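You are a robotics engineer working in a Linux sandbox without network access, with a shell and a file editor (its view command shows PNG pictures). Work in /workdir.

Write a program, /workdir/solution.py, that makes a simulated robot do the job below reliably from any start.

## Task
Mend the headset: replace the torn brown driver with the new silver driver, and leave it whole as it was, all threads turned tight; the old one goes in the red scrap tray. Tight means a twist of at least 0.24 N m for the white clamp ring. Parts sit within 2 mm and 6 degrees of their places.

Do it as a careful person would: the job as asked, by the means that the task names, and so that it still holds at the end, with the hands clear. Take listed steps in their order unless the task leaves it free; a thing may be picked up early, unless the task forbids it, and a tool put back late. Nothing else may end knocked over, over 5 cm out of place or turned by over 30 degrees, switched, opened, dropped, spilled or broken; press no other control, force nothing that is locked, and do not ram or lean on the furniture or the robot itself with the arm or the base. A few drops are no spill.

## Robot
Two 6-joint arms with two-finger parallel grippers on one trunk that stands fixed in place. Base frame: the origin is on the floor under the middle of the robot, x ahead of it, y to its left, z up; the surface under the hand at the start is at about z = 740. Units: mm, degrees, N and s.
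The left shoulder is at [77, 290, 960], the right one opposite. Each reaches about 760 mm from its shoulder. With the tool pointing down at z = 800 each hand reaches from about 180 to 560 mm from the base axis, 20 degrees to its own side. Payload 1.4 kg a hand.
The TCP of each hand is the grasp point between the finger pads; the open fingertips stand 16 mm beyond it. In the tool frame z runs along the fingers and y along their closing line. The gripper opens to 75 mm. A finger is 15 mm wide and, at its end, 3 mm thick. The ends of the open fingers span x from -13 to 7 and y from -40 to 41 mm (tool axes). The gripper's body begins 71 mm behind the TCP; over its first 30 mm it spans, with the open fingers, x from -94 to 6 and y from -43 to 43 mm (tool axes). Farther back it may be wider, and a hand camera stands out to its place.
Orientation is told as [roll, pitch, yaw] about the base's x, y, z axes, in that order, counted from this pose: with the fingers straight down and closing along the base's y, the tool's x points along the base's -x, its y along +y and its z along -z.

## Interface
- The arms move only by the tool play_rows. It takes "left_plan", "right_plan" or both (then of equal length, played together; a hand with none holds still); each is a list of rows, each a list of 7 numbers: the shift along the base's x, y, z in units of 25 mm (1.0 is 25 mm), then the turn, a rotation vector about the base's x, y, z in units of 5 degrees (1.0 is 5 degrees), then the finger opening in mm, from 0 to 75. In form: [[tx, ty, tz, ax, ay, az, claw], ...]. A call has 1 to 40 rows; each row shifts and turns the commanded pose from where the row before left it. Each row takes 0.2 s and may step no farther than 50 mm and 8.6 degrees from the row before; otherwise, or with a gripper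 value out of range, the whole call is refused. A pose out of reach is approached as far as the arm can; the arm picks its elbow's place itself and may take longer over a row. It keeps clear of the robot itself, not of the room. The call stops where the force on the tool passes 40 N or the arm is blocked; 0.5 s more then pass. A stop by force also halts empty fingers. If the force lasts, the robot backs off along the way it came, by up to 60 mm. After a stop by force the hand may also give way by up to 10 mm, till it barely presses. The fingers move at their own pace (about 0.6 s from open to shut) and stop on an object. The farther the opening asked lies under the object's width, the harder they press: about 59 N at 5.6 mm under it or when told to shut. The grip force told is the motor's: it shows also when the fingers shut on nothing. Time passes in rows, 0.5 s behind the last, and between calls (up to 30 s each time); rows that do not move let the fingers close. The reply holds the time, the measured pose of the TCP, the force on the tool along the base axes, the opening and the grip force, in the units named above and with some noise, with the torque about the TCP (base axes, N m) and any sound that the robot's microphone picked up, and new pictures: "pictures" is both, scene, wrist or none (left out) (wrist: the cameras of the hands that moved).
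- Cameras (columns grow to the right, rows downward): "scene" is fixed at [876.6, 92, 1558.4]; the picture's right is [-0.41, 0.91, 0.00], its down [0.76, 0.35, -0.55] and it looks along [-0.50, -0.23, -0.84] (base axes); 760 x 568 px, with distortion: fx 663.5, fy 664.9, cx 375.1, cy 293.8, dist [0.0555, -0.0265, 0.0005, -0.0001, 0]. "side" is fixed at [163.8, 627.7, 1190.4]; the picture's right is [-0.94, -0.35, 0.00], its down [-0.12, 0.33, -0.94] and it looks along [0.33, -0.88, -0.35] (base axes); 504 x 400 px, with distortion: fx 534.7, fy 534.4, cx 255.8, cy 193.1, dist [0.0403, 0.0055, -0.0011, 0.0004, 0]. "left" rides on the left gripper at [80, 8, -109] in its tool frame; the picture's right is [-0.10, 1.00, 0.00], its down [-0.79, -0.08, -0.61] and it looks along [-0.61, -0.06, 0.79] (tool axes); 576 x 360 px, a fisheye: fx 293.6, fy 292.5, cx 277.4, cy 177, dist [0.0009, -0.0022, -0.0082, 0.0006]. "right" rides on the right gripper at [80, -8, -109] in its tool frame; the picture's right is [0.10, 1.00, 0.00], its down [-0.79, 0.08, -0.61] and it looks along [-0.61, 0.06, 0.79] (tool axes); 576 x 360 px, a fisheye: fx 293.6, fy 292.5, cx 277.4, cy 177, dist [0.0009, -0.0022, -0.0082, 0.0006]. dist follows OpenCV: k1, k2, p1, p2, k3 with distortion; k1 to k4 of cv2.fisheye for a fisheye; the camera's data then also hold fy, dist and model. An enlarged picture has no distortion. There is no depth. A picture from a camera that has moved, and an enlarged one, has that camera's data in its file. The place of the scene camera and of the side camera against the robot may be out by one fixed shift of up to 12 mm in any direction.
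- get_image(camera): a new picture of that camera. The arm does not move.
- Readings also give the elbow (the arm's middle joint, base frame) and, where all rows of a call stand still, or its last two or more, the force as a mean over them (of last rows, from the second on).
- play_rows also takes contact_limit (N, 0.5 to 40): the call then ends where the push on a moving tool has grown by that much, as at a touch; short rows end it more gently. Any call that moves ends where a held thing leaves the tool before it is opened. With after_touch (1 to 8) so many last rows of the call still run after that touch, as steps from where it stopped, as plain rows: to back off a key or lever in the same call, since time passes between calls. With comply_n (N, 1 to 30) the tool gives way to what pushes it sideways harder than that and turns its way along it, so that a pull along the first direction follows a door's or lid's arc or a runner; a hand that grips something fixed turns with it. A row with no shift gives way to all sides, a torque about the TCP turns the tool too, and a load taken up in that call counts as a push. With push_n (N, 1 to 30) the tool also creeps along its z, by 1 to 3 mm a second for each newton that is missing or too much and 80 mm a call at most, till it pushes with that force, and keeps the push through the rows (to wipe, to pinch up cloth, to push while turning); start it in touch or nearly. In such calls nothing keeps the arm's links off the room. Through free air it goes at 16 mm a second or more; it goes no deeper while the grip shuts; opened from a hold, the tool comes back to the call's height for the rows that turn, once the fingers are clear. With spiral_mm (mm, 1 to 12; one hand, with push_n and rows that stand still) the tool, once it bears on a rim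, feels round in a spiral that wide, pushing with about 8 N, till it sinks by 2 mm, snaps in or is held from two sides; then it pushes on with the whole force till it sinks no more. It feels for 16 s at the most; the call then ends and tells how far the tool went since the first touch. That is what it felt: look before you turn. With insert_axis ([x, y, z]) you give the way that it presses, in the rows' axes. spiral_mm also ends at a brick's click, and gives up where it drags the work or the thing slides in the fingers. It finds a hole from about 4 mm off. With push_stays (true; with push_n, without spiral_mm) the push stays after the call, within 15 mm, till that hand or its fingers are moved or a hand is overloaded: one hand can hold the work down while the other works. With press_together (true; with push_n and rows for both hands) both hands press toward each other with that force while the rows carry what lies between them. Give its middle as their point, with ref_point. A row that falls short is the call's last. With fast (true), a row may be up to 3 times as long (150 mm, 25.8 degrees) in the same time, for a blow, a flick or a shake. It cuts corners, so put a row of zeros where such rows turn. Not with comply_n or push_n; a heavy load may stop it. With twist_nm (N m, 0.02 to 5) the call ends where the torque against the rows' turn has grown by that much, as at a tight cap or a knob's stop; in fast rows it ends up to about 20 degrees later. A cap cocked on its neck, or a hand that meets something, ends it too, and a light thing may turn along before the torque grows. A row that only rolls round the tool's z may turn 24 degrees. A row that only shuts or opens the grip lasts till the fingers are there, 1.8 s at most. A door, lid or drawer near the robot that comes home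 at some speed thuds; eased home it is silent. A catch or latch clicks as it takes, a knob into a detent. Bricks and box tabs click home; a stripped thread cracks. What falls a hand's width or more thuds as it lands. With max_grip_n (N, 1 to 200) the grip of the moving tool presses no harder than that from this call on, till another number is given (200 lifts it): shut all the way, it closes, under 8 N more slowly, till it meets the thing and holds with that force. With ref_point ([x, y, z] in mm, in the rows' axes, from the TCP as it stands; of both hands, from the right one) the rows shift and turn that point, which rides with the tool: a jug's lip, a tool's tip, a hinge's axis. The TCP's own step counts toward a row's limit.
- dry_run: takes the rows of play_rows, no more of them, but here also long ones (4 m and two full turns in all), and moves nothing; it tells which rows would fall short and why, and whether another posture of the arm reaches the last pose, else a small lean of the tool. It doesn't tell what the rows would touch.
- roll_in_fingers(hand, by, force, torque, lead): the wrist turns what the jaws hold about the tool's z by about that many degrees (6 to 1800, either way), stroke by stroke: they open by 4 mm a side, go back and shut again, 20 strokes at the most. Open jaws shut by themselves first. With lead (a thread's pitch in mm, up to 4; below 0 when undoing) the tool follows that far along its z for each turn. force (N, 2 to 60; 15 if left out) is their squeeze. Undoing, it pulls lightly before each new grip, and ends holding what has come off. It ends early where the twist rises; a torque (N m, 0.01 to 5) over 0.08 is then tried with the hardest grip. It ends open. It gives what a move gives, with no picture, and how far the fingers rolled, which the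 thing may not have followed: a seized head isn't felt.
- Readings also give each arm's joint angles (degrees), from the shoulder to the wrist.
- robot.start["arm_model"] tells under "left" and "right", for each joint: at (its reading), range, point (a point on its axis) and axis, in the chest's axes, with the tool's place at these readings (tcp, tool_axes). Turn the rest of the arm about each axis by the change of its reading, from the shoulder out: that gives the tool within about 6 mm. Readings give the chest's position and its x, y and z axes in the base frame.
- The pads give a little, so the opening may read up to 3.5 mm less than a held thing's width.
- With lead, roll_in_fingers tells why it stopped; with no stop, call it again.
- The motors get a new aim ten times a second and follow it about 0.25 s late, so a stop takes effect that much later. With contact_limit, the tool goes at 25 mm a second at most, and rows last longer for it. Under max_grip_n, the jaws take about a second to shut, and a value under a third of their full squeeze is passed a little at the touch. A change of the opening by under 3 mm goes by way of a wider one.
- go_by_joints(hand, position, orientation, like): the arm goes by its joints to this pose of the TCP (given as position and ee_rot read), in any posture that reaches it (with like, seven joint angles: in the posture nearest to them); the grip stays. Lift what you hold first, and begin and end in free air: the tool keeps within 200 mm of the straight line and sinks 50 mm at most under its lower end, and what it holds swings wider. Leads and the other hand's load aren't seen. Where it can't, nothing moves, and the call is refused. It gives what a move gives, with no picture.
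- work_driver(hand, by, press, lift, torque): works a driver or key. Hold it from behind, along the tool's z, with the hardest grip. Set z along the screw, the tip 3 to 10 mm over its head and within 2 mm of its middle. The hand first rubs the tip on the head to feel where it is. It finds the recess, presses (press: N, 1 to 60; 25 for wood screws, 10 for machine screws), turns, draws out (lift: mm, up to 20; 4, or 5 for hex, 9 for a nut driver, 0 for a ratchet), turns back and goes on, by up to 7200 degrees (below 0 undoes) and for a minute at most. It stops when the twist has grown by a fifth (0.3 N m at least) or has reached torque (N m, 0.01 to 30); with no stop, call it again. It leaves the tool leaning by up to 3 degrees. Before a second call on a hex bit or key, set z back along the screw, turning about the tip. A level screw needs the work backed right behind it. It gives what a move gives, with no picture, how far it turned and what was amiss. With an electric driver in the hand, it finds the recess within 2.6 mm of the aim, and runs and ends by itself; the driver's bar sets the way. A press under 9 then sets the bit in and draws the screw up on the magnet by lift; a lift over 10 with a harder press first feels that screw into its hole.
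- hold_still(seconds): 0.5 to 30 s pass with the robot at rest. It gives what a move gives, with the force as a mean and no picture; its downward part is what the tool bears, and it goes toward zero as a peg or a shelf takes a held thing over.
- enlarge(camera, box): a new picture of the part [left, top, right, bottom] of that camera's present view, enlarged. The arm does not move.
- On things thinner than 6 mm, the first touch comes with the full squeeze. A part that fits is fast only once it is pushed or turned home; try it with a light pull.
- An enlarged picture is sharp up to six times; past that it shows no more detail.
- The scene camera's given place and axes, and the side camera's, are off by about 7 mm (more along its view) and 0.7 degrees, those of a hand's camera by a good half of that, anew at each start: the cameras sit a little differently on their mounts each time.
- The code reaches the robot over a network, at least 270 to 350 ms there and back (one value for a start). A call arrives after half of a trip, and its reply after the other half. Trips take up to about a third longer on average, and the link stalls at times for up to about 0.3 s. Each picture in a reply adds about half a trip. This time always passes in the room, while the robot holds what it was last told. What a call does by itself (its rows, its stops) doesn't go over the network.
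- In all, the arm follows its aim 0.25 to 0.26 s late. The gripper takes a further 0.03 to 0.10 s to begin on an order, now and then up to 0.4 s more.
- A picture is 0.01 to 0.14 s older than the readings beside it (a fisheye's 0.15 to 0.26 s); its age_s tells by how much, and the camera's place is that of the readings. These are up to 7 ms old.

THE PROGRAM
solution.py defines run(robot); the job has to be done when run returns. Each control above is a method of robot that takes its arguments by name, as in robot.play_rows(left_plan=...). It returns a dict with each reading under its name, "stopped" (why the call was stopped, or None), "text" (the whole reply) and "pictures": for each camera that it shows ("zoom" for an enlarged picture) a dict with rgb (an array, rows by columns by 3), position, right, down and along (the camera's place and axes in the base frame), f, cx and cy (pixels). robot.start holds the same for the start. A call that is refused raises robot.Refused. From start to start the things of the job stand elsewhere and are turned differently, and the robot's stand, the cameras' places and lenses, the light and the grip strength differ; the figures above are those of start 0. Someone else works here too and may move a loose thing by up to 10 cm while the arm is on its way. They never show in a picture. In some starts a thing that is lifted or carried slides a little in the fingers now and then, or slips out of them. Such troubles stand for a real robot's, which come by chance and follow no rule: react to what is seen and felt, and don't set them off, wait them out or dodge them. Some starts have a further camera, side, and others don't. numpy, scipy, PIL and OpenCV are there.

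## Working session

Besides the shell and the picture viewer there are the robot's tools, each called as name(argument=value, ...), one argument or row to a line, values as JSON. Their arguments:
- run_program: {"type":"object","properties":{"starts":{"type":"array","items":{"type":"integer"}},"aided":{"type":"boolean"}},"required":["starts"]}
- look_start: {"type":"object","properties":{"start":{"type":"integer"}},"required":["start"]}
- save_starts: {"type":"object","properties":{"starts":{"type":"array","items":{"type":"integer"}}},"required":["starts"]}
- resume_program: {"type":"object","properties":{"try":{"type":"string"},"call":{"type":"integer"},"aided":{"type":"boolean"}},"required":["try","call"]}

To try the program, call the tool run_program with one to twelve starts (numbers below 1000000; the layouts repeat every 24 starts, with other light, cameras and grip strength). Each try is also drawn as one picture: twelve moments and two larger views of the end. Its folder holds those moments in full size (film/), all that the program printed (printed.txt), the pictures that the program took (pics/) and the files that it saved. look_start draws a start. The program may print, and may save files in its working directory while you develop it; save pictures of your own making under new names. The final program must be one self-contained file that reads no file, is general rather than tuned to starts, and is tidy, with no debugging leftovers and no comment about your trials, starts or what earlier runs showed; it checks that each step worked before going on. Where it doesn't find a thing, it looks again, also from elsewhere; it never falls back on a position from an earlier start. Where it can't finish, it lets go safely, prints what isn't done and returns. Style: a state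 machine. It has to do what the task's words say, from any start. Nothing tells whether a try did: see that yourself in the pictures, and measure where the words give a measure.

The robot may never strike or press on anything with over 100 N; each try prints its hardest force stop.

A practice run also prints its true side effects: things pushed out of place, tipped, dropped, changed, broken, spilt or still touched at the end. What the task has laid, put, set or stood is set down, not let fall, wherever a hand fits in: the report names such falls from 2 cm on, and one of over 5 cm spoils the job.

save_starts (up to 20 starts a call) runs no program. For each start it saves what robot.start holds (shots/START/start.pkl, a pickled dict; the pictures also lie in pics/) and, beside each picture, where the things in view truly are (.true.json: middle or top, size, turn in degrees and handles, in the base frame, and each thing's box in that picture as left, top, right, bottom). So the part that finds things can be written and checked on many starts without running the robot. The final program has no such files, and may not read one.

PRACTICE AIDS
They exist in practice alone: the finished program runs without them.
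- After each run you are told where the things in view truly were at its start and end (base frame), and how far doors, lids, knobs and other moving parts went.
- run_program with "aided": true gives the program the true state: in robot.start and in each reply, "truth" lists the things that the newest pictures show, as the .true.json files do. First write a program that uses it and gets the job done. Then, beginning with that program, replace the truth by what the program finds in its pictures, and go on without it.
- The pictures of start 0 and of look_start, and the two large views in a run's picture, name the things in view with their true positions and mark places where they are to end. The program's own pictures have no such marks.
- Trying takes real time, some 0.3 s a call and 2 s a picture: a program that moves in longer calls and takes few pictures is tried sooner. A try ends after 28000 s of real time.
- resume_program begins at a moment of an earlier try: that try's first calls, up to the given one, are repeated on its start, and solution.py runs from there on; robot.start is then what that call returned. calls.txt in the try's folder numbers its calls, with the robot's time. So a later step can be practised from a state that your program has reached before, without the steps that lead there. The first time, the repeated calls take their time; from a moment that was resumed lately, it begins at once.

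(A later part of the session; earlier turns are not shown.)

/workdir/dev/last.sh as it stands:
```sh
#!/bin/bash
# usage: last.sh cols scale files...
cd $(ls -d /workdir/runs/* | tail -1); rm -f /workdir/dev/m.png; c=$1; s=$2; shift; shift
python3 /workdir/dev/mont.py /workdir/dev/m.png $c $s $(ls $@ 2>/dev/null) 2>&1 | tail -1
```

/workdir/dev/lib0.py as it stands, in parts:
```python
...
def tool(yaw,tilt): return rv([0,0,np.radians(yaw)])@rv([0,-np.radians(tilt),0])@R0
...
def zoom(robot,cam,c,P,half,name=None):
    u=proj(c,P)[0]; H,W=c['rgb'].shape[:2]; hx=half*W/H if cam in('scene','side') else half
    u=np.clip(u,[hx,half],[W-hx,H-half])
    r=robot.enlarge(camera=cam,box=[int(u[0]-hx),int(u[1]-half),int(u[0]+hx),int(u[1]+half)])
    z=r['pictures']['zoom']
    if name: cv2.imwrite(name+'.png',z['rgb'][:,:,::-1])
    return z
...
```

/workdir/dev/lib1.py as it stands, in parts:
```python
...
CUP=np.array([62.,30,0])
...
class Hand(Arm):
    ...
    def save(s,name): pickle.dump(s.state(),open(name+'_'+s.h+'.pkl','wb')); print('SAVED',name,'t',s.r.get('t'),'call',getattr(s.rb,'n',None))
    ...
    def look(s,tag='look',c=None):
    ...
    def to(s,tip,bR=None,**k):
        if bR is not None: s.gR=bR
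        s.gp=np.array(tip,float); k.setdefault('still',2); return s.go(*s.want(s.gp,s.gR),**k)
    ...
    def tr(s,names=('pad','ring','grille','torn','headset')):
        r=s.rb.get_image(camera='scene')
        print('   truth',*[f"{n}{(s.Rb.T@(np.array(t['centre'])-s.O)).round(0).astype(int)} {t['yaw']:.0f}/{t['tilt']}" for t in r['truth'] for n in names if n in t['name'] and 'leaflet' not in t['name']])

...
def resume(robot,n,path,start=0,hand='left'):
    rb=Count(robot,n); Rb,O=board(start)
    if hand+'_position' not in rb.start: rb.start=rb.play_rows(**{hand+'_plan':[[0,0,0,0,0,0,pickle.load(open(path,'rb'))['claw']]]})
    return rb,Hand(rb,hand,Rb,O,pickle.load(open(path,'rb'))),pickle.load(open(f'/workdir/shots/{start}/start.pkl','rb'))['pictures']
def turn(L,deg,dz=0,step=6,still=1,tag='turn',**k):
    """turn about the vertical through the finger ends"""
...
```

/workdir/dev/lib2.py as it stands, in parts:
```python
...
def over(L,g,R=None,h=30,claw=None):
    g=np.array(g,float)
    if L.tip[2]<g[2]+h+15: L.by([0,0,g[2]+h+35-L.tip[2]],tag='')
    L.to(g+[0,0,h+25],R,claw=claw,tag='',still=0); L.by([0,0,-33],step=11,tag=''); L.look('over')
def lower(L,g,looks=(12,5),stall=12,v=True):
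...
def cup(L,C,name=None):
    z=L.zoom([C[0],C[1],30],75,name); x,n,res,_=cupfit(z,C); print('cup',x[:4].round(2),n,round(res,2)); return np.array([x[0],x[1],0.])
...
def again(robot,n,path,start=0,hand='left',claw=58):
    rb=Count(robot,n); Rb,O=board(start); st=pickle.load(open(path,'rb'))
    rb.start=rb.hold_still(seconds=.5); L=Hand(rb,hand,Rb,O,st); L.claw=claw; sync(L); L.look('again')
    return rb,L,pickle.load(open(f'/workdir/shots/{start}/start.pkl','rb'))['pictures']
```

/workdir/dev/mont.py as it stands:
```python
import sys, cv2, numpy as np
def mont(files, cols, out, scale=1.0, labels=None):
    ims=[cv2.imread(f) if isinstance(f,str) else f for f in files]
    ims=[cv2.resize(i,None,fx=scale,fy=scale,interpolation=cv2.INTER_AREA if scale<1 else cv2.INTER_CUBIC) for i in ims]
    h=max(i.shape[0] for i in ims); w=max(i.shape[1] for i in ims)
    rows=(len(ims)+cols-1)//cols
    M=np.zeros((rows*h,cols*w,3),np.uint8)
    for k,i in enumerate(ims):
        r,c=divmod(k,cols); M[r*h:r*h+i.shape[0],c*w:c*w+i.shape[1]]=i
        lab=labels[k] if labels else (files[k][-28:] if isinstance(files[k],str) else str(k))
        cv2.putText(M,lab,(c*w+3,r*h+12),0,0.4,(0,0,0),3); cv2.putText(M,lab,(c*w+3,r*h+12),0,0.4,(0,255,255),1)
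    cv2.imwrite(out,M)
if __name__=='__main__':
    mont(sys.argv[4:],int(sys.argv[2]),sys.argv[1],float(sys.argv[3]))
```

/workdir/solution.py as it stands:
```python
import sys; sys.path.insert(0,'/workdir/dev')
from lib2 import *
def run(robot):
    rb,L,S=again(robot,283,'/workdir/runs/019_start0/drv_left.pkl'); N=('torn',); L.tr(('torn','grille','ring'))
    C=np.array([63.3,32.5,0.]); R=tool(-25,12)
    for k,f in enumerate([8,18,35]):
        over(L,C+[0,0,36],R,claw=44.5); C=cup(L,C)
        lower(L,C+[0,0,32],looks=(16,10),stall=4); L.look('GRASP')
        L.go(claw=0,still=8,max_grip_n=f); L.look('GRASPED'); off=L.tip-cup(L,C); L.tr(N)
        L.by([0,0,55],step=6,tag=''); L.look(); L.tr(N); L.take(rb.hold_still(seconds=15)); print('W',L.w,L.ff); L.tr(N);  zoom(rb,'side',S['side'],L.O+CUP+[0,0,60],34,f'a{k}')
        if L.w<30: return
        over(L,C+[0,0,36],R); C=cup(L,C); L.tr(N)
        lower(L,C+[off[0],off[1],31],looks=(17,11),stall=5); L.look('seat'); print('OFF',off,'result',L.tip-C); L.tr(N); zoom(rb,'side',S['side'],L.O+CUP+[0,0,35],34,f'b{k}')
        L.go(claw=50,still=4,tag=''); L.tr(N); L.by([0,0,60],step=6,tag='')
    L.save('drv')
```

```bash
cd /workdir; grep -E 'again|GRASP|^W|OFF|truth|^lower' runs/022*/printed.txt | cut -c1-200; dev/last.sh 3 0.8 a?.png b?.png
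```

```text
again tip=[61.5 28.7 85.3] rpy=[ -1.7 -11.7 -24.9] dp=[ 0.5 -2.6 -0.2] n=268
   truth grille[ 52 311   3] -85/0 ring[ 53 229   8] -55/0 torn[63 31 31] -86/0
lower [63.86 31.69 32.  ] path [ 0.8  0.3 19.4] [ 0.   0.4 10.8] [0.  0.2 5.8] [0.5 0.1 4.1] [-0.3  0.3  2.5] [-0.5  0.3  2. ] [-0.6  0.1  2. ] [-0.6  0.2  2. ] [-0.8 -0.1  1.8] F [-0.8  1.   4.6] idl
GRASP tip=[63.2 32.  34.2] rpy=[ -0.3 -12.5 -24.9] dp=[ 1.1 -1.3  0.4] n=222
GRASPED tip=[64.3 31.7 35.6] rpy=[ -0.2 -12.9 -24.9] dp=[ 1.  -1.5  0.4] n=236
   truth torn[64 31 31] -86/0
   truth torn[58 33 58] -86/2
W 38.9 7.7
   truth torn[59 33 60] -86/2
   truth torn[65 30 61] -86/0
lower [64.36 31.69 31.  ] path [ 0.7 -0.7 28.2] [ 0.3 -0.3 19.1] [ 0.4 -1.  11.1] [ 0.4 -0.3  6.6] [-0.1 -0.7  6.5] [-0.2 -0.6  6.2] F [ 1.6 -0.2  3.4] idle 5.248735402685043
OFF [ 0.26  0.19 35.56] result [ 0.17 -0.24 37.18]
   truth torn[64 30 32] -86/0
   truth torn[64 31 31] -86/0
lower [64.16 31.51 32.  ] path [ 2.3 -1.9 27.5] [-0.1  0.1 18. ] [ 0.2 -0.5 11.4] [0.5 0.  6.1] [ 0.5 -0.6  3.6] [ 0.2 -0.3  2.5] [0.5 0.4 2.3] [0.4 0.5 2. ] [0.2 0.6 1.9] F [ 2.1 -1.1  4.9] idle 5.34
GRASP tip=[63.9 31.6 34.1] rpy=[  0.  -12.6 -25. ] dp=[ 0.3 -2.6  0.5] n=225
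GRASPED tip=[62.7 31.9 35.4] rpy=[ -0.  -12.5 -25. ] dp=[ 0.8 -2.  -0. ] n=229
   truth torn[64 30 31] -86/0
   truth torn[60 32 73] -86/1
W 38.4 16.2
   truth torn[61 31 75] -86/1
   truth torn[69 28 78] -86/1
lower [62.48 31.97 31.  ] path [ 0.2 -0.5 27. ] [-0.3 -0.8 18.5] [ 0.1 -0.2 11.2] [ 0.6 -0.4  7.5] [-0.2 -0.9  5.8] [0.2 0.2 4.2] [0.3 0.3 4.2] [0.1 0.  4.1] [0.2 0.  3.9] F [0.6 0.4 6.1] idle 6.0
OFF [-1.39  0.42 35.36] result [-1.46  0.47 35.36]
   truth torn[64 31 31] -86/0
   truth torn[64 31 31] -86/0
lower [63.91 31.47 32.  ] path [ 1.6 -0.1 41.4] [ 2.1 -0.6 33.7] [ 0.4  0.1 25. ] [-0.3  0.1 16.2] [ 1.7 -0.6 10.3] [ 1.3 -0.5  6.2] [0.  0.1 3.5] [-0.2  0.   2.3] [-2.5  0.9 -2.1] F [0.9 0.3 1. ] idl
GRASP tip=[63. 32. 29.] rpy=[  0.1 -13.  -25.1] dp=[ 1.3 -1.1  0.2] n=231
GRASPED tip=[63.1 31.9 29. ] rpy=[  0.2 -12.9 -25.1] dp=[ 1.2 -1.3  0.2] n=215
   truth torn[64 30 31] -86/0
   truth torn[57 33 65] -86/4
W 46.2 33.9
   truth torn[57 32 66] -86/4
```

View /workdir/dev/m.png

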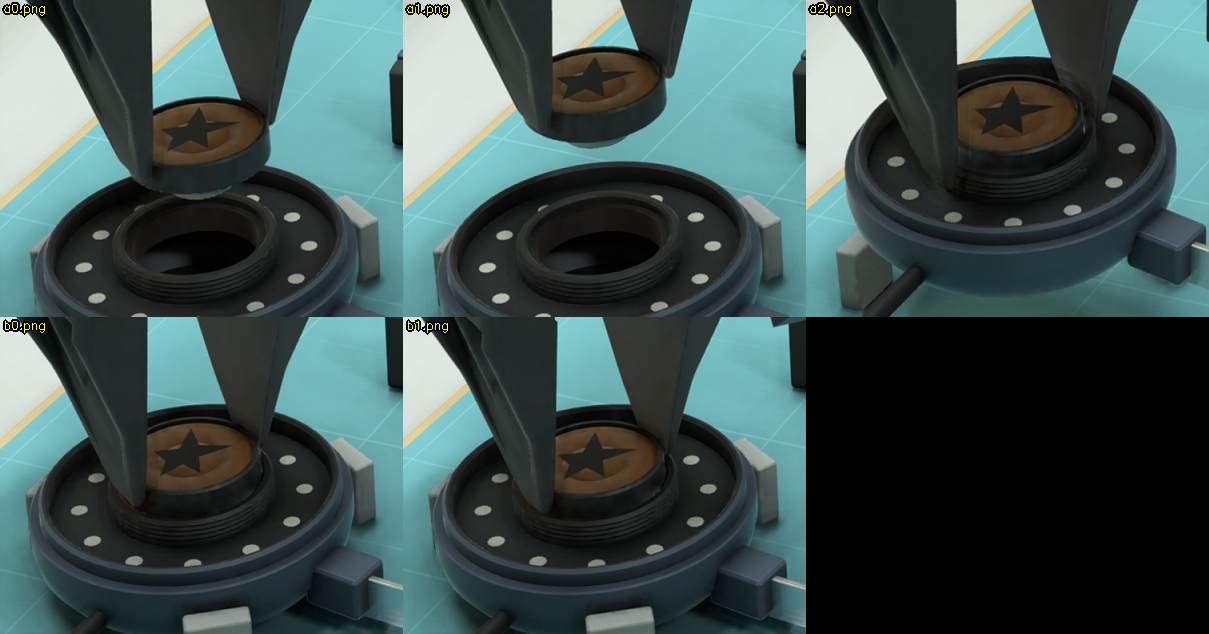

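```bash
cd /workdir; awk '{printf "%s:%s:%s ",$1,$2,substr($4,1,3)}' runs/022_start0/calls.txt | tr ' ' '\n' | tail -42 | tr '\n' ' '; grep -n "t=" runs/022_start0/printed.txt | cut -c1-80; cat runs/010_start0/solution.py; cat runs/008_start0/solution.py
```

```text
377:646.5:pla 378:647.5:pla 379:648.5:pla 380:649.5:pla 381:650.5:pla 382:651.6:get 383:652.0:enl 384:654.2:pla 385:654.5:get 386:657.5:pla 387:658.9:pla 388:660.4:pla 389:662.4:pla 390:663.4:pla 391:664.7:enl 392:666.0:pla 393:667.0:pla 394:668.0:pla 395:669.2:pla 396:670.2:pla 397:671.2:pla 398:673.1:pla 399:674.1:pla 400:676.1:pla 401:677.2:pla 402:679.1:pla 403:680.1:pla 404:683.7:pla 405:684.7:pla 406:686.0:enl 407:686.7:get 408:689.6:pla 409:690.7:pla 410:691.8:get 411:707.8:hol 412:708.2:get 413:708.6:enl 414:710.1:pla 415:711.1:pla 416:712.5:pla 417:713.5:pla 418:714.5:enl 9:go t=530.9 tip=[64.3 31.9 35.6] yaw=-25.0 err=[ 1.7 -0.8 15.9] -0.1 F=[-4.9  1
33:go t=603.5 tip=[62.2 31.3 35.8] yaw=-25.1 err=[ 0.5 -1.4 15.2] -0.0 F=[ 1.1 -
57:go t=683.7 tip=[63.1 32.1 29. ] yaw=-25.1 err=[ 2.6 -1.3 20.1] -0.1 F=[-2.9  
import sys; sys.path.insert(0,'/workdir/dev')
from lib1 import *
def run(robot):
    rb,L,S=resume(robot,151,'/workdir/runs/009_start0/un_left.pkl')
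    C=np.array([63,32,0.]); N=('ring','headset','grille','torn')
    for k in range(8):
        L.by([0,0,10],still=2,step=3); L.tr(N)
        t=truth(rb.get_image(camera='scene'))
        if t['white clamp ring']['centre'][2]-t['torn brown driver']['centre'][2]>10.5: break
        L.by([0,0,-10],still=1,step=3,tag='')
        L.go(claw=64,still=2,tag=''); turn(L,-120,tag=''); L.go(claw=0,still=3,tag=''); turn(L,120,dz=0.6,tag='')
    L.look(); L.zoom(C+[0,0,30],110,'a')
    L.by([0,0,30],still=2,step=5); L.tr(N); turn(L,-58); L.look(); L.zoom(C+[0,0,45],120,'b'); zoom(rb,'side',S['side'],L.O+CUP+[0,0,45],40,'c');  L.save('un')
import sys; sys.path.insert(0,'/workdir/dev')
from lib1 import *
def run(robot):
    rb,L,S=resume(robot,69,'/workdir/runs/007_start0/grip_left.pkl'); L.cp=L.p.copy(); L.cR=L.R.copy()
    L.by([0,0,50],still=2); L.shake(); L.look()
    L.zoom(L.tip+[-15,-35,-5],140,'a')
    L.to([-50,290,100],tool(0,12)); L.look(); L.to([-50,290,35]); L.look(); L.tr()
    L.by([0,0,-30],contact_limit=3,step=2); L.look(); L.tr()
    L.go(claw=36,still=3); L.by([0,0,70],still=1); L.tr()
    L.to(CUP+[-30,14,110],tool(-25,12),claw=75); L.look(); L.zoom(CUP+[0,0,30],70,'b')
    L.to(CUP+[0,0,55]); L.shake(); L.look(); L.zoom(CUP+[0,0,30],110,'c')
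    zoom(rb,'side',S['side'],L.O+CUP+[0,0,30],34,'d')
    L.to(CUP+[0,0,33]); L.look(); L.fix(); L.look(); L.save('ring')
```

```bash
cd /workdir; cat >> dev/lib2.py <<'E'
def tpos(L,name):
    for t in L.rb.get_image(camera='scene')['truth']:
        if name in t['name']: return L.Rb.T@(np.array(t['centre'])-L.O)
E
cat > solution.py <<'E'
import sys; sys.path.insert(0,'/workdir/dev')
from lib2 import *
def run(robot):
    rb,L,S=again(robot,387,'/workdir/runs/019_start0/drv_left.pkl'); N=('torn','grille','ring'); L.tr(N)
    C=np.array([63.8,31.5,0.]); R=tool(-25,12); side=lambda n,h=35: zoom(rb,'side',S['side'],L.O+CUP+[0,0,h],34,n)
    G=np.array([52,311,0.]); L.to(G+[0,0,90],R,tag=''); over(L,G+[0,0,3],R,claw=60); L.zoom(G,75,'a')
    lower(L,G+[0,0,2.3],stall=3); L.go(claw=0,still=8,max_grip_n=15); L.look('GRASPED'); off=L.tip-G; L.zoom(G,75,'b')
    L.by([0,0,85],step=8,tag=''); L.tr(N); over(L,C+[0,0,36],R); C=cup(L,C,'c'); L.tr(N)
    lower(L,C+[off[0],off[1],31],looks=(19,13),stall=5); L.look('seat'); print('OFF',off,'result',L.tip-C); L.tr(N); cup(L,C,'d'); side('e')
    L.go(claw=54,still=4,tag=''); L.tr(N); L.by([0,0,70],step=6,tag=''); L.look(); C=cup(L,C,'f'); L.save('gr')
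    G=np.array([53,229,0.]); L.to(G+[0,0,90],R,tag=''); over(L,G+[0,0,6],R,claw=70); L.zoom(G,85,'g')
    lower(L,G+[0,0,6.5],stall=3); L.go(claw=0,still=8,max_grip_n=30); L.look('GRASPED'); off=L.tip-G; L.zoom(G,90,'h')
    L.by([0,0,85],step=8,tag=''); L.tr(N); over(L,C+[0,0,42],R); C=cup(L,C,'i'); L.tr(N)
    lower(L,C+[off[0],off[1],31],looks=(26,19),stall=5); L.look('seat'); print('OFF',off,'result',L.tip-C); L.tr(N); cup(L,C,'j'); side('k'); L.save('ring')
E
```

```text
(no output)
```

resume_program(
  try="022_start0",
  call=387,
  aided=true,
)

```text
start 0: the program ran to its end; ended at 777 s after 88 calls; force stops 0; side effects: hs ring is still touched; picture: runs/023_start0/film.png
truly, at the start (base frame, mm): new silver driver middle [424.0, -84.0, 760.0], turned -74.0 degrees; copper grille middle [497.0, 95.0, 789.0], turned -90.0 degrees; white clamp ring middle [497.0, 95.0, 787.0], turned -90.0 degrees; grey ear pad middle [497.0, 95.0, 793.0], turned -90.0 degrees; torn brown driver middle [497.0, 95.0, 783.0], turned -90.0 degrees; scrap top [395.0, -215.0, 756.0], turned -90.0 degrees; one-ear headset middle [437.0, 97.0, 768.0], turned -90.0 degrees; red scrap tray middle [395.0, -215.0, 763.0], turned -90.0 degrees; teal work board middle [435.0, 65.0, 756.0], turned -90.0 degrees
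truly, at the end (base frame, mm): new silver driver middle [424.0, -84.0, 760.0], turned -74.0 degrees; copper grille middle [499.0, 95.0, 789.0], turned -82.0 degrees; white clamp ring middle [499.0, 96.0, 791.0], turned -54.0 degrees; grey ear pad middle [391.0, 318.0, 767.0], turned -64.0 degrees; torn brown driver middle [499.0, 96.0, 783.0], turned -86.0 degrees; scrap top [395.0, -215.0, 756.0], turned -90.0 degrees; one-ear headset middle [439.0, 98.0, 769.0], turned -89.0 degrees; teal work board middle [435.0, 65.0, 756.0], turned -90.0 degrees; red scrap tray middle [395.0, -215.0, 763.0], turned -90.0 degrees; headset leaflet middle [783.0, -31.0, 873.0], turned -80.0 degrees
rn[64 31 31] -86/0
over tip=[65.2 28.8 62.4] rpy=[ -1.5 -12.1 -24.9] dp=[ 1.  -1.6  0.3] n=251
cup [63.93 31.56 25.76  0.01] 9 0.09
   truth grille[65 28 62] -85/3 ring[ 53 229   8] -55/0 torn[64 31 31] -86/0
  lower tip=[64.1 29.  47.6] rpy=[ -1.5 -12.1 -24.9] dp=[ 0.9 -1.6  0. ] n=242
  lower tip=[63.6 29.3 42.7] rpy=[ -1.5 -12.1 -24.9] dp=[ 0.8 -1.7  0.2] n=234
lower [63.87 30.1  31.  ] path [ 0.6 -1.1 24.4] [ 0.5 -1.3 17. ] [-0.5 -1.1 11.4] [ 0.4 -1.2  9.9] [ 0.9 -0.9  9.5] [ 1.2 -1.1  9.2] F [ 0.8 -0.6  7.3] idle 7.766186314227525
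seat tip=[65.2 28.8 40.6] rpy=[ -1.4 -12.6 -24.9] dp=[ 0.7 -2.2  0.7] n=234
OFF [-0.06 -1.46  2.83] result [ 1.28 -2.76 40.63]
   truth grille[64 29 42] -83/1 ring[ 53 229   8] -55/0 torn[64 31 31] -86/0
cup [63.76 31.55 25.68  0.01] 7 0.17
   truth grille[64 29 39] -83/8 ring[ 53 229   8] -55/0 torn[64 31 31] -86/0
look tip=[57.9 32.7 78.8] rpy=[ -1.2 -10.3 -24.9] dp=[ 0.3 -2.4 -0.8] n=285
cup [63.86 31.58 25.5   0.01] 9 0.13
SAVED gr t 724.1 call 436
over tip=[ 56.3 230.6  36.2] rpy=[  1.3 -13.1 -25.3] dp=[ 1.9 -0.8  1.8] n=204
  lower tip=[ 54.6 230.7  15. ] rpy=[  1.3 -13.2 -25.3] dp=[ 1.9 -0.   1.8] n=172
  lower tip=[ 52.9 230.5   9.3] rpy=[  1.2 -13.1 -25.2] dp=[2.  1.2 1.9] n=157
lower [ 53.  229.    6.5] path [ 1.8  1.3 21.6] [ 1.2  1.4 13.9] [1.7 0.6 8.5] [-0.1  1.3  5.1] [0.  0.3 2.8] [0.2 1.7 0.9] [ 0.2  0.7 -0.1] F [0.4 0.2 1.5] idle 0
go t=747.4 tip=[ 52.6 229.5   5.2] yaw=-25.1 err=[1.8 2.1 4.2] 0.1 F=[-1.8  1.1  2.8] T=[-0.01  0.   -0.03] w=52.9 ff=27.3 
GRASPED tip=[ 52.9 229.5   5.2] rpy=[  1.2 -13.2 -25.1] dp=[2.2 1.2 1.9] n=156
   truth grille[64 29 39] -83/8 ring[ 46 229  78] -55/2 torn[64 31 31] -86/0
over tip=[63.4 28.  69.2] rpy=[ -1.5 -12.1 -24.8] dp=[ 0.9 -2.1 -0. ] n=260
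cup [64.   31.54 25.68  0.01] 8 0.19
   truth grille[64 29 39] -83/8 ring[64 27 71] -54/3 torn[64 31 31] -86/0
  lower tip=[62.5 28.5 51.7] rpy=[ -1.5 -11.9 -24.8] dp=[ 0.2 -3.4 -0. ] n=237
  lower tip=[63.9 27.9 44.8] rpy=[ -1.5 -12.1 -24.8] dp=[-0.1 -4.   0. ] n=238
lower [63.86 32.   31.  ] path [-0.2 -3.  29.6] [-0.2 -2.2 22.1] [ 0.5 -3.5 13.9] [-0. -2.  8.] [-0.9 -0.4  5.5] [-0.8 -0.2  5.5] [-0.7 -0.1  5.3] [-0.7 -0.1  5.2] F [-1.7 -0.1  4.5] idle 6.508219333826947
seat tip=[63.4 32.3 36.6] rpy=[ -1.3 -11.8 -24.7] dp=[-0.1 -3.6  0.3] n=236
OFF [-0.14  0.46  5.2 ] result [-0.63  0.76 36.6 ]
   truth grille[64 30 37] -82/0 ring[64 31 39] -54/4 torn[64 31 31] -86/0
cup [63.65 31.71 25.45  0.01] 6 0.19
SAVED ring t 774.1 call 475
```

```bash
cd /workdir; grep -E 'again|GRASP|^W|OFF|truth|^lower|SAVED' runs/023*/printed.txt | cut -c1-240; dev/last.sh 4 0.6 [a-k].png
```

```text
again tip=[ 59.   34.7 103. ] rpy=[  0.2 -11.3 -25. ] dp=[ 0.4 -2.8 -0.2] n=308
   truth grille[ 52 311   3] -85/0 ring[ 53 229   8] -55/0 torn[64 31 31] -86/0
lower [ 52.  311.    2.3] path [ 0.6  1.8 16. ] [1.8 1.8 9. ] [0.3 2.1 5.6] [0.7 1.  2.9] [0.3 0.1 1.2] [0.2 0.1 0.9] [0.2 0.1 0.9] [0.2 0.1 0.9] [0.1 0.1 0.9] F [1.1 0.9 4.4] idle 3.2225692955173515
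GRASPED tip=[ 51.9 309.5   2.8] rpy=[  1.4 -13.  -25. ] dp=[1.9 2.2 2.1] n=113
   truth grille[ 44 308  70] -85/1 ring[ 53 229   8] -55/0 torn[64 31 31] -86/0
   truth grille[65 28 62] -85/3 ring[ 53 229   8] -55/0 torn[64 31 31] -86/0
lower [63.87 30.1  31.  ] path [ 0.6 -1.1 24.4] [ 0.5 -1.3 17. ] [-0.5 -1.1 11.4] [ 0.4 -1.2  9.9] [ 0.9 -0.9  9.5] [ 1.2 -1.1  9.2] F [ 0.8 -0.6  7.3] idle 7.766186314227525
OFF [-0.06 -1.46  2.83] result [ 1.28 -2.76 40.63]
   truth grille[64 29 42] -83/1 ring[ 53 229   8] -55/0 torn[64 31 31] -86/0
   truth grille[64 29 39] -83/8 ring[ 53 229   8] -55/0 torn[64 31 31] -86/0
SAVED gr t 724.1 call 436
lower [ 53.  229.    6.5] path [ 1.8  1.3 21.6] [ 1.2  1.4 13.9] [1.7 0.6 8.5] [-0.1  1.3  5.1] [0.  0.3 2.8] [0.2 1.7 0.9] [ 0.2  0.7 -0.1] F [0.4 0.2 1.5] idle 0
GRASPED tip=[ 52.9 229.5   5.2] rpy=[  1.2 -13.2 -25.1] dp=[2.2 1.2 1.9] n=156
   truth grille[64 29 39] -83/8 ring[ 46 229  78] -55/2 torn[64 31 31] -86/0
   truth grille[64 29 39] -83/8 ring[64 27 71] -54/3 torn[64 31 31] -86/0
lower [63.86 32.   31.  ] path [-0.2 -3.  29.6] [-0.2 -2.2 22.1] [ 0.5 -3.5 13.9] [-0. -2.  8.] [-0.9 -0.4  5.5] [-0.8 -0.2  5.5] [-0.7 -0.1  5.3] [-0.7 -0.1  5.2] F [-1.7 -0.1  4.5] idle 6.508219333826947
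OFF [-0.14  0.46  5.2 ] result [-0.63  0.76 36.6 ]
   truth grille[64 30 37] -82/0 ring[64 31 39] -54/4 torn[64 31 31] -86/0
SAVED ring t 774.1 call 475
```

View /workdir/dev/m.png

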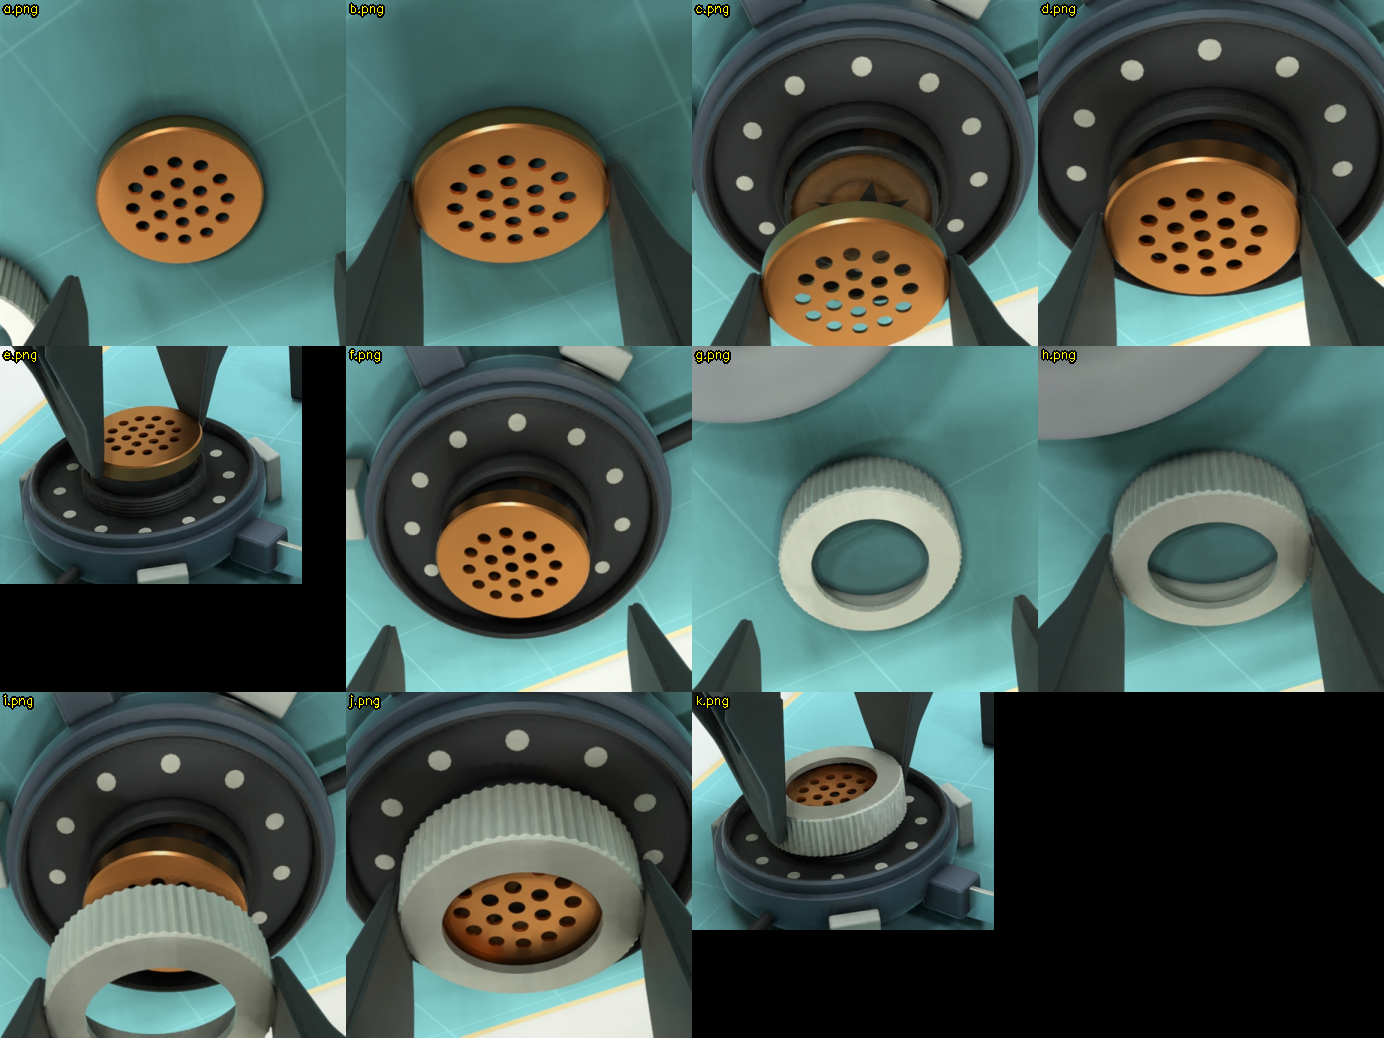

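```bash
cd /workdir; cat > solution.py <<'E'
import sys; sys.path.insert(0,'/workdir/dev')
from lib2 import *
def run(robot):
    rb,L,S=resume(robot,475,'/workdir/runs/023_start0/ring_left.pkl'); N=('grille','ring','headset'); L.tr(N)
    C=np.array([63.8,31.5,0.]); side=lambda n,h=35: zoom(rb,'side',S['side'],L.O+CUP+[0,0,h],34,n)
    L.by([0,0,7],claw=66,still=3); L.tr(N); side('a')
    turn(L,58,tag=''); L.look()
    for k in range(10):
        L.go(claw=0,still=5,max_grip_n=30,tag=''); r=turn(L,-116,dz=-3,twist_nm=.2); print('   ',r['text'][:0],r.get('sound')); L.tr(N)
        if r['stopped']: print(r['text'][:700]); break
        L.by([0,0,2.5],claw=66,still=2,tag=''); turn(L,116,tag='')
    L.look(); side('b'); cup(L,C,'c'); L.save('ring')
E
```

```text
(no output)
```

resume_program(
  try="023_start0",
  call=475,
  aided=true,
)

```text
start 0: the program ran to its end; ended at 810 s after 17 calls; force stops 0; side effects: hs frame is still touched; hs ring is still touched; picture: runs/024_start0/film.png
truly, at the start (base frame, mm): new silver driver middle [424.0, -84.0, 760.0], turned -74.0 degrees; copper grille middle [497.0, 95.0, 789.0], turned -90.0 degrees; white clamp ring middle [497.0, 95.0, 787.0], turned -90.0 degrees; grey ear pad middle [497.0, 95.0, 793.0], turned -90.0 degrees; torn brown driver middle [497.0, 95.0, 783.0], turned -90.0 degrees; scrap top [395.0, -215.0, 756.0], turned -90.0 degrees; one-ear headset middle [437.0, 97.0, 768.0], turned -90.0 degrees; red scrap tray middle [395.0, -215.0, 763.0], turned -90.0 degrees; teal work board middle [435.0, 65.0, 756.0], turned -90.0 degrees
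truly, at the end (base frame, mm): new silver driver middle [424.0, -84.0, 760.0], turned -74.0 degrees; copper grille middle [495.0, 96.0, 790.0], turned -83.0 degrees; white clamp ring middle [495.0, 95.0, 790.0], turned 153.0 degrees; grey ear pad middle [391.0, 318.0, 767.0], turned -64.0 degrees; torn brown driver middle [495.0, 95.0, 784.0], turned -85.0 degrees; scrap top [395.0, -215.0, 756.0], turned -90.0 degrees; one-ear headset middle [436.0, 97.0, 769.0], turned -89.0 degrees; teal work board middle [435.0, 65.0, 756.0], turned -90.0 degrees; red scrap tray middle [395.0, -215.0, 763.0], turned -90.0 degrees; headset leaflet middle [783.0, -31.0, 873.0], turned -80.0 degrees
   truth grille[64 30 37] -81/0 ring[64 31 39] -53/5 headset[ 3 32 16] -89/0
go t=778.8 tip=[62.2 33.4 34.5] yaw=-24.9 err=[-1.5 -2.   4.3] 0.2 F=[-0.3  0.1  0.8] T=[0.   0.07 0.03] w=66.5 ff=0.0 
   truth grille[64 30 37] -81/0 ring[63 31 38] -53/0 headset[ 3 32 16] -89/0
look tip=[63.6 32.  31.4] rpy=[ -1.8 -11.5  32.1] dp=[-0.9 -3.3  0.1] n=230
turn t=792.9 tip=[63.3 31.1 31. ] yaw=-82.0 err=[ 0.3 -4.1  4. ] 1.2 F=[-5.5  1.4 -0.2] T=[-0.05  0.25  0.08] w=52.8 ff=25.9 
     None
   truth grille[63 33 37] -83/0 ring[64 32 37] -166/0 headset[ 4 34 17] -89/0
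turn t=806.2 tip=[69.2 28.2 29.4] yaw=-8.4 err=[ 5.9 -7.1  1. ] -0.9 F=[-0.2  0.9  0.4] T=[-0.03  0.02 -0.15] w=52.3 ff=26.3 stopped in row 9 (left hand): the torque grew by the amount asked; the commanded pose is now the measured one
     None
   truth grille[60 31 38] -83/1 ring[60 30 38] 153/1 headset[ 1 32 17] -89/1
t: 806.2
left_position: [503.8, 96.9, 795.8]
left_ee_rot: [-0.5, -11.2, -7.9]
left_force: [-0.2, 0.9, 0.4]
left_wrist_torque: [-0.03, 0.02, -0.15]
left_gripper_width: 52.3
left_finger_force: 26.3
left_joint angles: [24.0, 56.6, 0.0, 62.1, 50.4, 92.6, 15.8]
left_elbow: [279.5, 203.5, 1107.4]
right_position: [310.0, -120.5, 1002.1]
right_ee_rot: [0.7, -0.1, 0.3]
right_force: [-0.6, -0.3, 0.7]
right_wrist_torque: [-0.04, -0.03, -0.02]
right_gripper_width: 75.0
right_finger_force: 0.1
right_joint angles: [31.2, 15.9, 0.0, 81.4, 82.3, 89.5, 30.9]
right_elbow: [137.7, -253.4, 1215.0]
left joints allow a turn about the tool's z of: [140.0, -100.0]
chest position: [-0.1, 0.1, 960.0]
chest axes: [[1.
look tip=[70.1 29.1 29.3] rpy=[ -1.8 -13.   -8.5] dp=[ 0.1 -2.5  0.1] n=208
cup [60.46 30.55 26.68  0.01] 6 0.42
SAVED ring t 807.7 call 492
```

```bash
cd /workdir; cat runs/024*/printed.txt | head -30 | cut -c1-240; dev/last.sh 4 0.7 [a-k].png
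```

```text
   truth grille[64 30 37] -81/0 ring[64 31 39] -53/5 headset[ 3 32 16] -89/0
go t=778.8 tip=[62.2 33.4 34.5] yaw=-24.9 err=[-1.5 -2.   4.3] 0.2 F=[-0.3  0.1  0.8] T=[0.   0.07 0.03] w=66.5 ff=0.0 
   truth grille[64 30 37] -81/0 ring[63 31 38] -53/0 headset[ 3 32 16] -89/0
look tip=[63.6 32.  31.4] rpy=[ -1.8 -11.5  32.1] dp=[-0.9 -3.3  0.1] n=230
turn t=792.9 tip=[63.3 31.1 31. ] yaw=-82.0 err=[ 0.3 -4.1  4. ] 1.2 F=[-5.5  1.4 -0.2] T=[-0.05  0.25  0.08] w=52.8 ff=25.9 
     None
   truth grille[63 33 37] -83/0 ring[64 32 37] -166/0 headset[ 4 34 17] -89/0
turn t=806.2 tip=[69.2 28.2 29.4] yaw=-8.4 err=[ 5.9 -7.1  1. ] -0.9 F=[-0.2  0.9  0.4] T=[-0.03  0.02 -0.15] w=52.3 ff=26.3 stopped in row 9 (left hand): the torque grew by the amount asked; the commanded pose is now the measured one
     None
   truth grille[60 31 38] -83/1 ring[60 30 38] 153/1 headset[ 1 32 17] -89/1
t: 806.2
left_position: [503.8, 96.9, 795.8]
left_ee_rot: [-0.5, -11.2, -7.9]
left_force: [-0.2, 0.9, 0.4]
left_wrist_torque: [-0.03, 0.02, -0.15]
left_gripper_width: 52.3
left_finger_force: 26.3
left_joint angles: [24.0, 56.6, 0.0, 62.1, 50.4, 92.6, 15.8]
left_elbow: [279.5, 203.5, 1107.4]
right_position: [310.0, -120.5, 1002.1]
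right_ee_rot: [0.7, -0.1, 0.3]
right_force: [-0.6, -0.3, 0.7]
right_wrist_torque: [-0.04, -0.03, -0.02]
right_gripper_width: 75.0
right_finger_force: 0.1
right_joint angles: [31.2, 15.9, 0.0, 81.4, 82.3, 89.5, 30.9]
right_elbow: [137.7, -253.4, 1215.0]
left joints allow a turn about the tool's z of: [140.0, -100.0]
chest position: [-0.1, 0.1, 960.0]
chest axes: [[1.
```

View /workdir/dev/m.png

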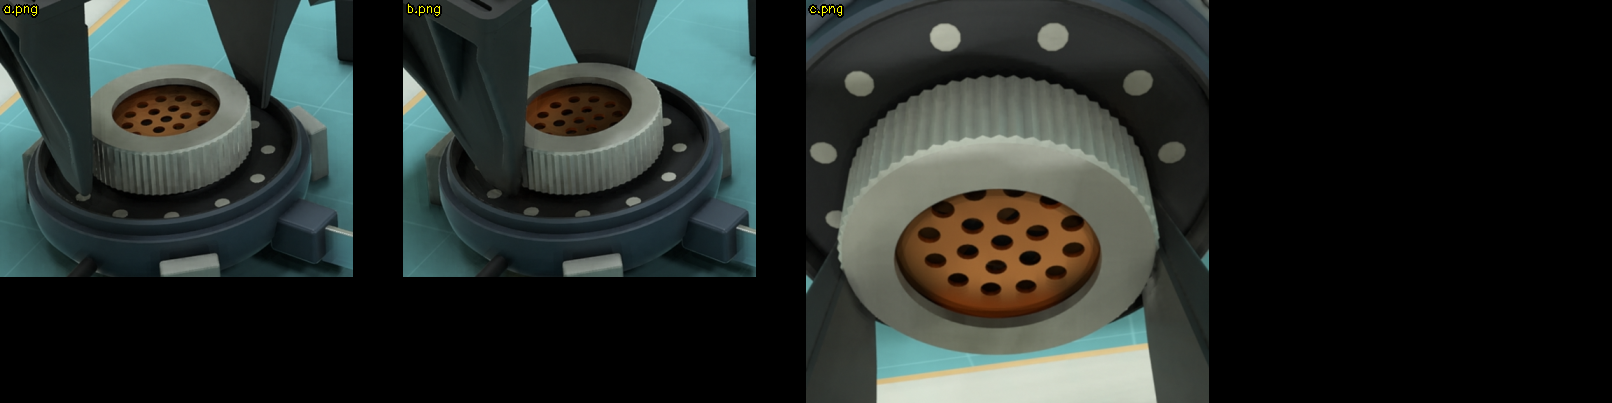

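```bash
cd /workdir; cat >> dev/lib2.py <<'E'
def centre(L,g,tol=(1.2,1.8),n=12):
    for i in range(n):
        e=g-L.tip
        if np.hypot(*e[:2])<tol[0] and abs(e[2])<tol[1]: break
        L.by(L.Rb@[*np.clip(.6*e[:2],-2.5,2.5),np.clip(e[2],-3,3) if abs(e[2])>.6*tol[1] else 0],tag='')
    print('centre',i,L.tip-g)
E
cat > solution.py <<'E'
import sys; sys.path.insert(0,'/workdir/dev')
from lib2 import *
def run(robot):
    rb,L,S=resume(robot,475,'/workdir/runs/023_start0/ring_left.pkl'); N=('ring','headset')
    C=np.array([63.8,31.5,0.]); side=lambda n,h=35: zoom(rb,'side',S['side'],L.O+CUP+[0,0,h],34,n)
    L.by([0,0,9],claw=66,still=3,tag='')
    turn(L,58,tag='')
    for k in range(9):
        L.look(); C=cup(L,C); centre(L,C+[0,0,35.5])
        L.go(claw=0,still=5,max_grip_n=40,tag='grip'); r=turn(L,-116,twist_nm=.2); L.tr(N)
        if r['stopped']: L.cp,L.cR=L.p.copy(),L.R.copy(); break
        L.go(claw=66,still=2,tag=''); turn(L,116,tag='back')
    L.look(); side('b'); cup(L,C,'c'); L.save('ring')
E
```

```text
(no output)
```

resume_program(
  try="023_start0",
  call=475,
  aided=true,
)

```text
start 0: the program ran to its end; ended at 946 s after 96 calls; force stops 0; side effects: hs ring is still touched; picture: runs/025_start0/film.png
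truly, at the start (base frame, mm): new silver driver middle [424.0, -84.0, 760.0], turned -74.0 degrees; copper grille middle [497.0, 95.0, 789.0], turned -90.0 degrees; white clamp ring middle [497.0, 95.0, 787.0], turned -90.0 degrees; grey ear pad middle [497.0, 95.0, 793.0], turned -90.0 degrees; torn brown driver middle [497.0, 95.0, 783.0], turned -90.0 degrees; scrap top [395.0, -215.0, 756.0], turned -90.0 degrees; one-ear headset middle [437.0, 97.0, 768.0], turned -90.0 degrees; red scrap tray middle [395.0, -215.0, 763.0], turned -90.0 degrees; teal work board middle [435.0, 65.0, 756.0], turned -90.0 degrees
truly, at the end (base frame, mm): new silver driver middle [424.0, -84.0, 760.0], turned -74.0 degrees; copper grille middle [499.0, 97.0, 789.0], turned -84.0 degrees; white clamp ring middle [498.0, 96.0, 787.0], turned -65.0 degrees; grey ear pad middle [391.0, 318.0, 767.0], turned -64.0 degrees; torn brown driver middle [498.0, 97.0, 783.0], turned -86.0 degrees; scrap top [395.0, -215.0, 756.0], turned -90.0 degrees; one-ear headset middle [439.0, 98.0, 769.0], turned -89.0 degrees; teal work board middle [435.0, 65.0, 756.0], turned -90.0 degrees; red scrap tray middle [395.0, -215.0, 763.0], turned -90.0 degrees; headset leaflet middle [783.0, -31.0, 873.0], turned -80.0 degrees
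w=32.4 err=[-4.  -0.3 -7.1] -0.5 F=[ 5.3 -2.4 -0.8] T=[-0.02  0.09  0.01] w=66.7 ff=0.1 
look tip=[58.5 25.1 32.8] rpy=[ -0.4 -10.3  32.3] dp=[-1.1 -3.3 -0.4] n=223
cup [63.47 28.58 25.43 -0.03] 7 0.11
centre 4 [ 0.15  0.01 -1.53]
grip t=865.5 tip=[63.4 28.7 33.6] yaw=32.9 err=[-1.4 -2.  -3.3] 0.0 F=[ 3.4 -2.3 -0.5] T=[0.05 0.1  0.04] w=53.1 ff=34.7 
turn t=870.6 tip=[62.9 31.9 34.3] yaw=-82.1 err=[-1.9  1.1 -2.6] 0.9 F=[-4.8  2.4  0.4] T=[ 0.01 -0.05  0.07] w=53.1 ff=34.3 
   truth ring[64 33 36] -149/0 headset[ 4 34 17] -89/0
back t=878.0 tip=[63.7 29.9 29.5] yaw=32.3 err=[-1.1 -0.8 -7.4] -0.6 F=[ 1.1 -0.9 -0.3] T=[-0.01 -0.04 -0.01] w=65.7 ff=0.0 
look tip=[63.9 30.2 29.6] rpy=[ -0.8 -11.   32.3] dp=[-1.  -3.1 -0.4] n=224
cup [63.69 32.79 25.37  0.01] 6 0.05
centre 3 [-0.98 -0.46  0.77]
grip t=886.0 tip=[63.2 32.6 36.6] yaw=32.4 err=[-4.1 -1.2 -9.3] -0.4 F=[ 1.9 -1.7 -0.4] T=[ 0.03 -0.01 -0.04] w=52.1 ff=34.9 
turn t=891.8 tip=[64.6 36.  42.5] yaw=-82.2 err=[-2.9  2.2 -3.4] 0.8 F=[-4.2  0.6 -1.3] T=[ 0.06 -0.08  0.07] w=52.1 ff=34.8 
   truth ring[65 35 42] 97/1 headset[ 5 35 24] -88/1
back t=899.3 tip=[67.2 31.5 38.7] yaw=32.4 err=[-0.3 -2.2 -7.2] -0.5 F=[ 7.2 -2.7 -1.2] T=[-0.04  0.   -0.04] w=65.8 ff=0.0 
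look tip=[67.3 31.5 38.5] rpy=[ -1.1 -11.1  32.4] dp=[-0.8 -3.2 -0.4] n=226
cup [63.27 31.93 25.52  0.03] 7 0.11
centre 4 [-0.92  0.65 -0.02]
grip t=908.3 tip=[63.4 32.  35.7] yaw=32.6 err=[-2.8  0.4 -7.2] -0.3 F=[-2.6  0.4  0.4] T=[-0.03 -0.03 -0.01] w=53.1 ff=34.4 
turn t=913.7 tip=[63.9 32.8 39.6] yaw=-82.1 err=[-2.4  1.1 -3.3] 0.9 F=[-2.1  0.8 -0.9] T=[ 0.02 -0.08  0.06] w=53.1 ff=34.9 
   truth ring[65 33 39] -18/1 headset[ 5 34 21] -89/1
back t=920.6 tip=[64.4 29.7 36.2] yaw=32.0 err=[-1.9 -1.9 -6.7] -0.9 F=[ 2.7 -2.4  0.2] T=[-0.03 -0.06 -0.03] w=66.1 ff=0.1 
look tip=[64.2 29.5 36.1] rpy=[ -0.9 -10.7  32.1] dp=[-0.9 -3.4 -0.4] n=235
cup [63.42 32.35 25.37  0.02] 7 0.06
centre 11 [-0.37  0.64 -3.94]
grip t=938.1 tip=[63.7 32.5 31.4] yaw=32.5 err=[-0.4 -1.7 -4.3] -0.5 F=[ 0.9 -0.7  0.7] T=[-0.11 -0.04 -0.03] w=52.4 ff=34.6 
turn t=943.0 tip=[62.6 31.1 31.5] yaw=-13.3 err=[-1.5 -3.  -4.2] 0.0 F=[0.6 1.3 0.2] T=[ 0.    0.01 -0.1 ] w=52.4 ff=35.0 stopped in row 9 (left hand): the torque grew by the amount asked; the commanded pose is now the measured one
   truth ring[63 31 35] -65/0 headset[ 4 33 17] -89/0
look tip=[63.8 31.6 31.8] rpy=[ -1.6 -11.4 -13.3] dp=[ 0.2 -3.  -0.1] n=222
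cup [63.44 31.77 25.78  0.02] 6 0.27
SAVED ring t 944.4 call 571
```

```bash
cd /workdir; cat runs/025*/printed.txt | head -36 | cut -c1-170
```

```text
look tip=[62.9 32.6 31.8] rpy=[ -1.7 -11.1  32.4] dp=[-0.9 -3.3  0. ] n=225
cup [63.21 31.02 25.38  0.02] 7 0.1
centre 6 [ 0.94 -0.02 -0.98]
grip t=792.7 tip=[64.2 31.6 32.4] yaw=32.8 err=[ 1.2 -0.6  4.8] -0.3 F=[ 1.8 -0.9  1.8] T=[ 0.04  0.05 -0.06] w=53.1 ff=35.4 
turn t=798.1 tip=[62.9 29.8 32.6] yaw=-81.9 err=[ 0.  -2.2  5. ] 1.2 F=[-3.9  2.2  0.5] T=[-0.13  0.27  0.08] w=53.1 ff=34.9 
   truth ring[63 32 37] -167/0 headset[ 4 34 17] -89/0
back t=805.2 tip=[70.4 34.3 28.1] yaw=32.2 err=[7.1 1.8 0.4] -0.9 F=[ 4.4 -1.1  1.2] T=[ 0.07 -0.06 -0.06] w=65.9 ff=0.0 
look tip=[71.8 36.3 27.9] rpy=[ -1.2 -13.1  32.4] dp=[ 0.7 -1.3  0. ] n=205
cup [63.64 32.51 25.4   0.03] 7 0.14
centre 11 [ 0.59 -0.84 -1.78]
grip t=822.7 tip=[63.3 31.7 31.5] yaw=33.0 err=[ 1.1  2.1 -0. ] -0.1 F=[-2.2  2.2  0.1] T=[-0.04 -0.02  0.02] w=52.8 ff=34.9 
turn t=828.1 tip=[64.2 32.6 31.7] yaw=-81.4 err=[2.  3.1 0.2] 1.6 F=[-0.7  0.7  2.3] T=[-0.04  0.39  0.11] w=52.8 ff=34.7 
   truth ring[64 31 37] 80/0 headset[ 4 33 17] -90/0
back t=835.2 tip=[66.4 31.3 28.3] yaw=32.4 err=[ 4.   1.7 -3.2] -0.7 F=[-0.1 -0.2  0.3] T=[ 0.05 -0.04 -0.04] w=65.8 ff=0.0 
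look tip=[64.6 31.2 28.1] rpy=[ -0.9 -12.4  32.3] dp=[-0.2 -1.9 -0.1] n=220
cup [63.61 30.11 25.54  0.01] 5 0.07
centre 3 [0.37 0.56 1.57]
grip t=843.4 tip=[63.2 29.6 37.7] yaw=32.9 err=[-0.4  2.7 -2.7] -0.1 F=[ 0.4  0.4 -1.2] T=[-0.04 -0.01 -0.04] w=52.7 ff=34.8 
turn t=848.8 tip=[63.4 29.2 38.3] yaw=-82.2 err=[-0.2  2.4 -2. ] 0.8 F=[-4.9  3.1  0.1] T=[-0.03 -0.09  0.07] w=52.7 ff=34.9 
   truth ring[64 28 37] -34/1 headset[ 4 32 18] -92/1
back t=856.6 tip=[59.4 26.5 33.2] yaw=32.4 err=[-4.  -0.3 -7.1] -0.5 F=[ 5.3 -2.4 -0.8] T=[-0.02  0.09  0.01] w=66.7 ff=0.1 
look tip=[58.5 25.1 32.8] rpy=[ -0.4 -10.3  32.3] dp=[-1.1 -3.3 -0.4] n=223
cup [63.47 28.58 25.43 -0.03] 7 0.11
centre 4 [ 0.15  0.01 -1.53]
grip t=865.5 tip=[63.4 28.7 33.6] yaw=32.9 err=[-1.4 -2.  -3.3] 0.0 F=[ 3.4 -2.3 -0.5] T=[0.05 0.1  0.04] w=53.1 ff=34.7 
turn t=870.6 tip=[62.9 31.9 34.3] yaw=-82.1 err=[-1.9  1.1 -2.6] 0.9 F=[-4.8  2.4  0.4] T=[ 0.01 -0.05  0.07] w=53.1 ff=34.3 
   truth ring[64 33 36] -149/0 headset[ 4 34 17] -89/0
back t=878.0 tip=[63.7 29.9 29.5] yaw=32.3 err=[-1.1 -0.8 -7.4] -0.6 F=[ 1.1 -0.9 -0.3] T=[-0.01 -0.04 -0.01] w=65.7 ff=0.0 
look tip=[63.9 30.2 29.6] rpy=[ -0.8 -11.   32.3] dp=[-1.  -3.1 -0.4] n=224
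cup [63.69 32.79 25.37  0.01] 6 0.05
centre 3 [-0.98 -0.46  0.77]
grip t=886.0 tip=[63.2 32.6 36.6] yaw=32.4 err=[-4.1 -1.2 -9.3] -0.4 F=[ 1.9 -1.7 -0.4] T=[ 0.03 -0.01 -0.04] w=52.1 ff=34.9 
turn t=891.8 tip=[64.6 36.  42.5] yaw=-82.2 err=[-2.9  2.2 -3.4] 0.8 F=[-4.2  0.6 -1.3] T=[ 0.06 -0.08  0.07] w=52.1 ff=34.8 
   truth ring[65 35 42] 97/1 headset[ 5 35 24] -88/1
back t=899.3 tip=[67.2 31.5 38.7] yaw=32.4 err=[-0.3 -2.2 -7.2] -0.5 F=[ 7.2 -2.7 -1.2] T=[-0.04  0.   -0.04] w=65.8 ff=0.0 
look tip=[67.3 31.5 38.5] rpy=[ -1.1 -11.1  32.4] dp=[-0.8 -3.2 -0.4] n=226
```

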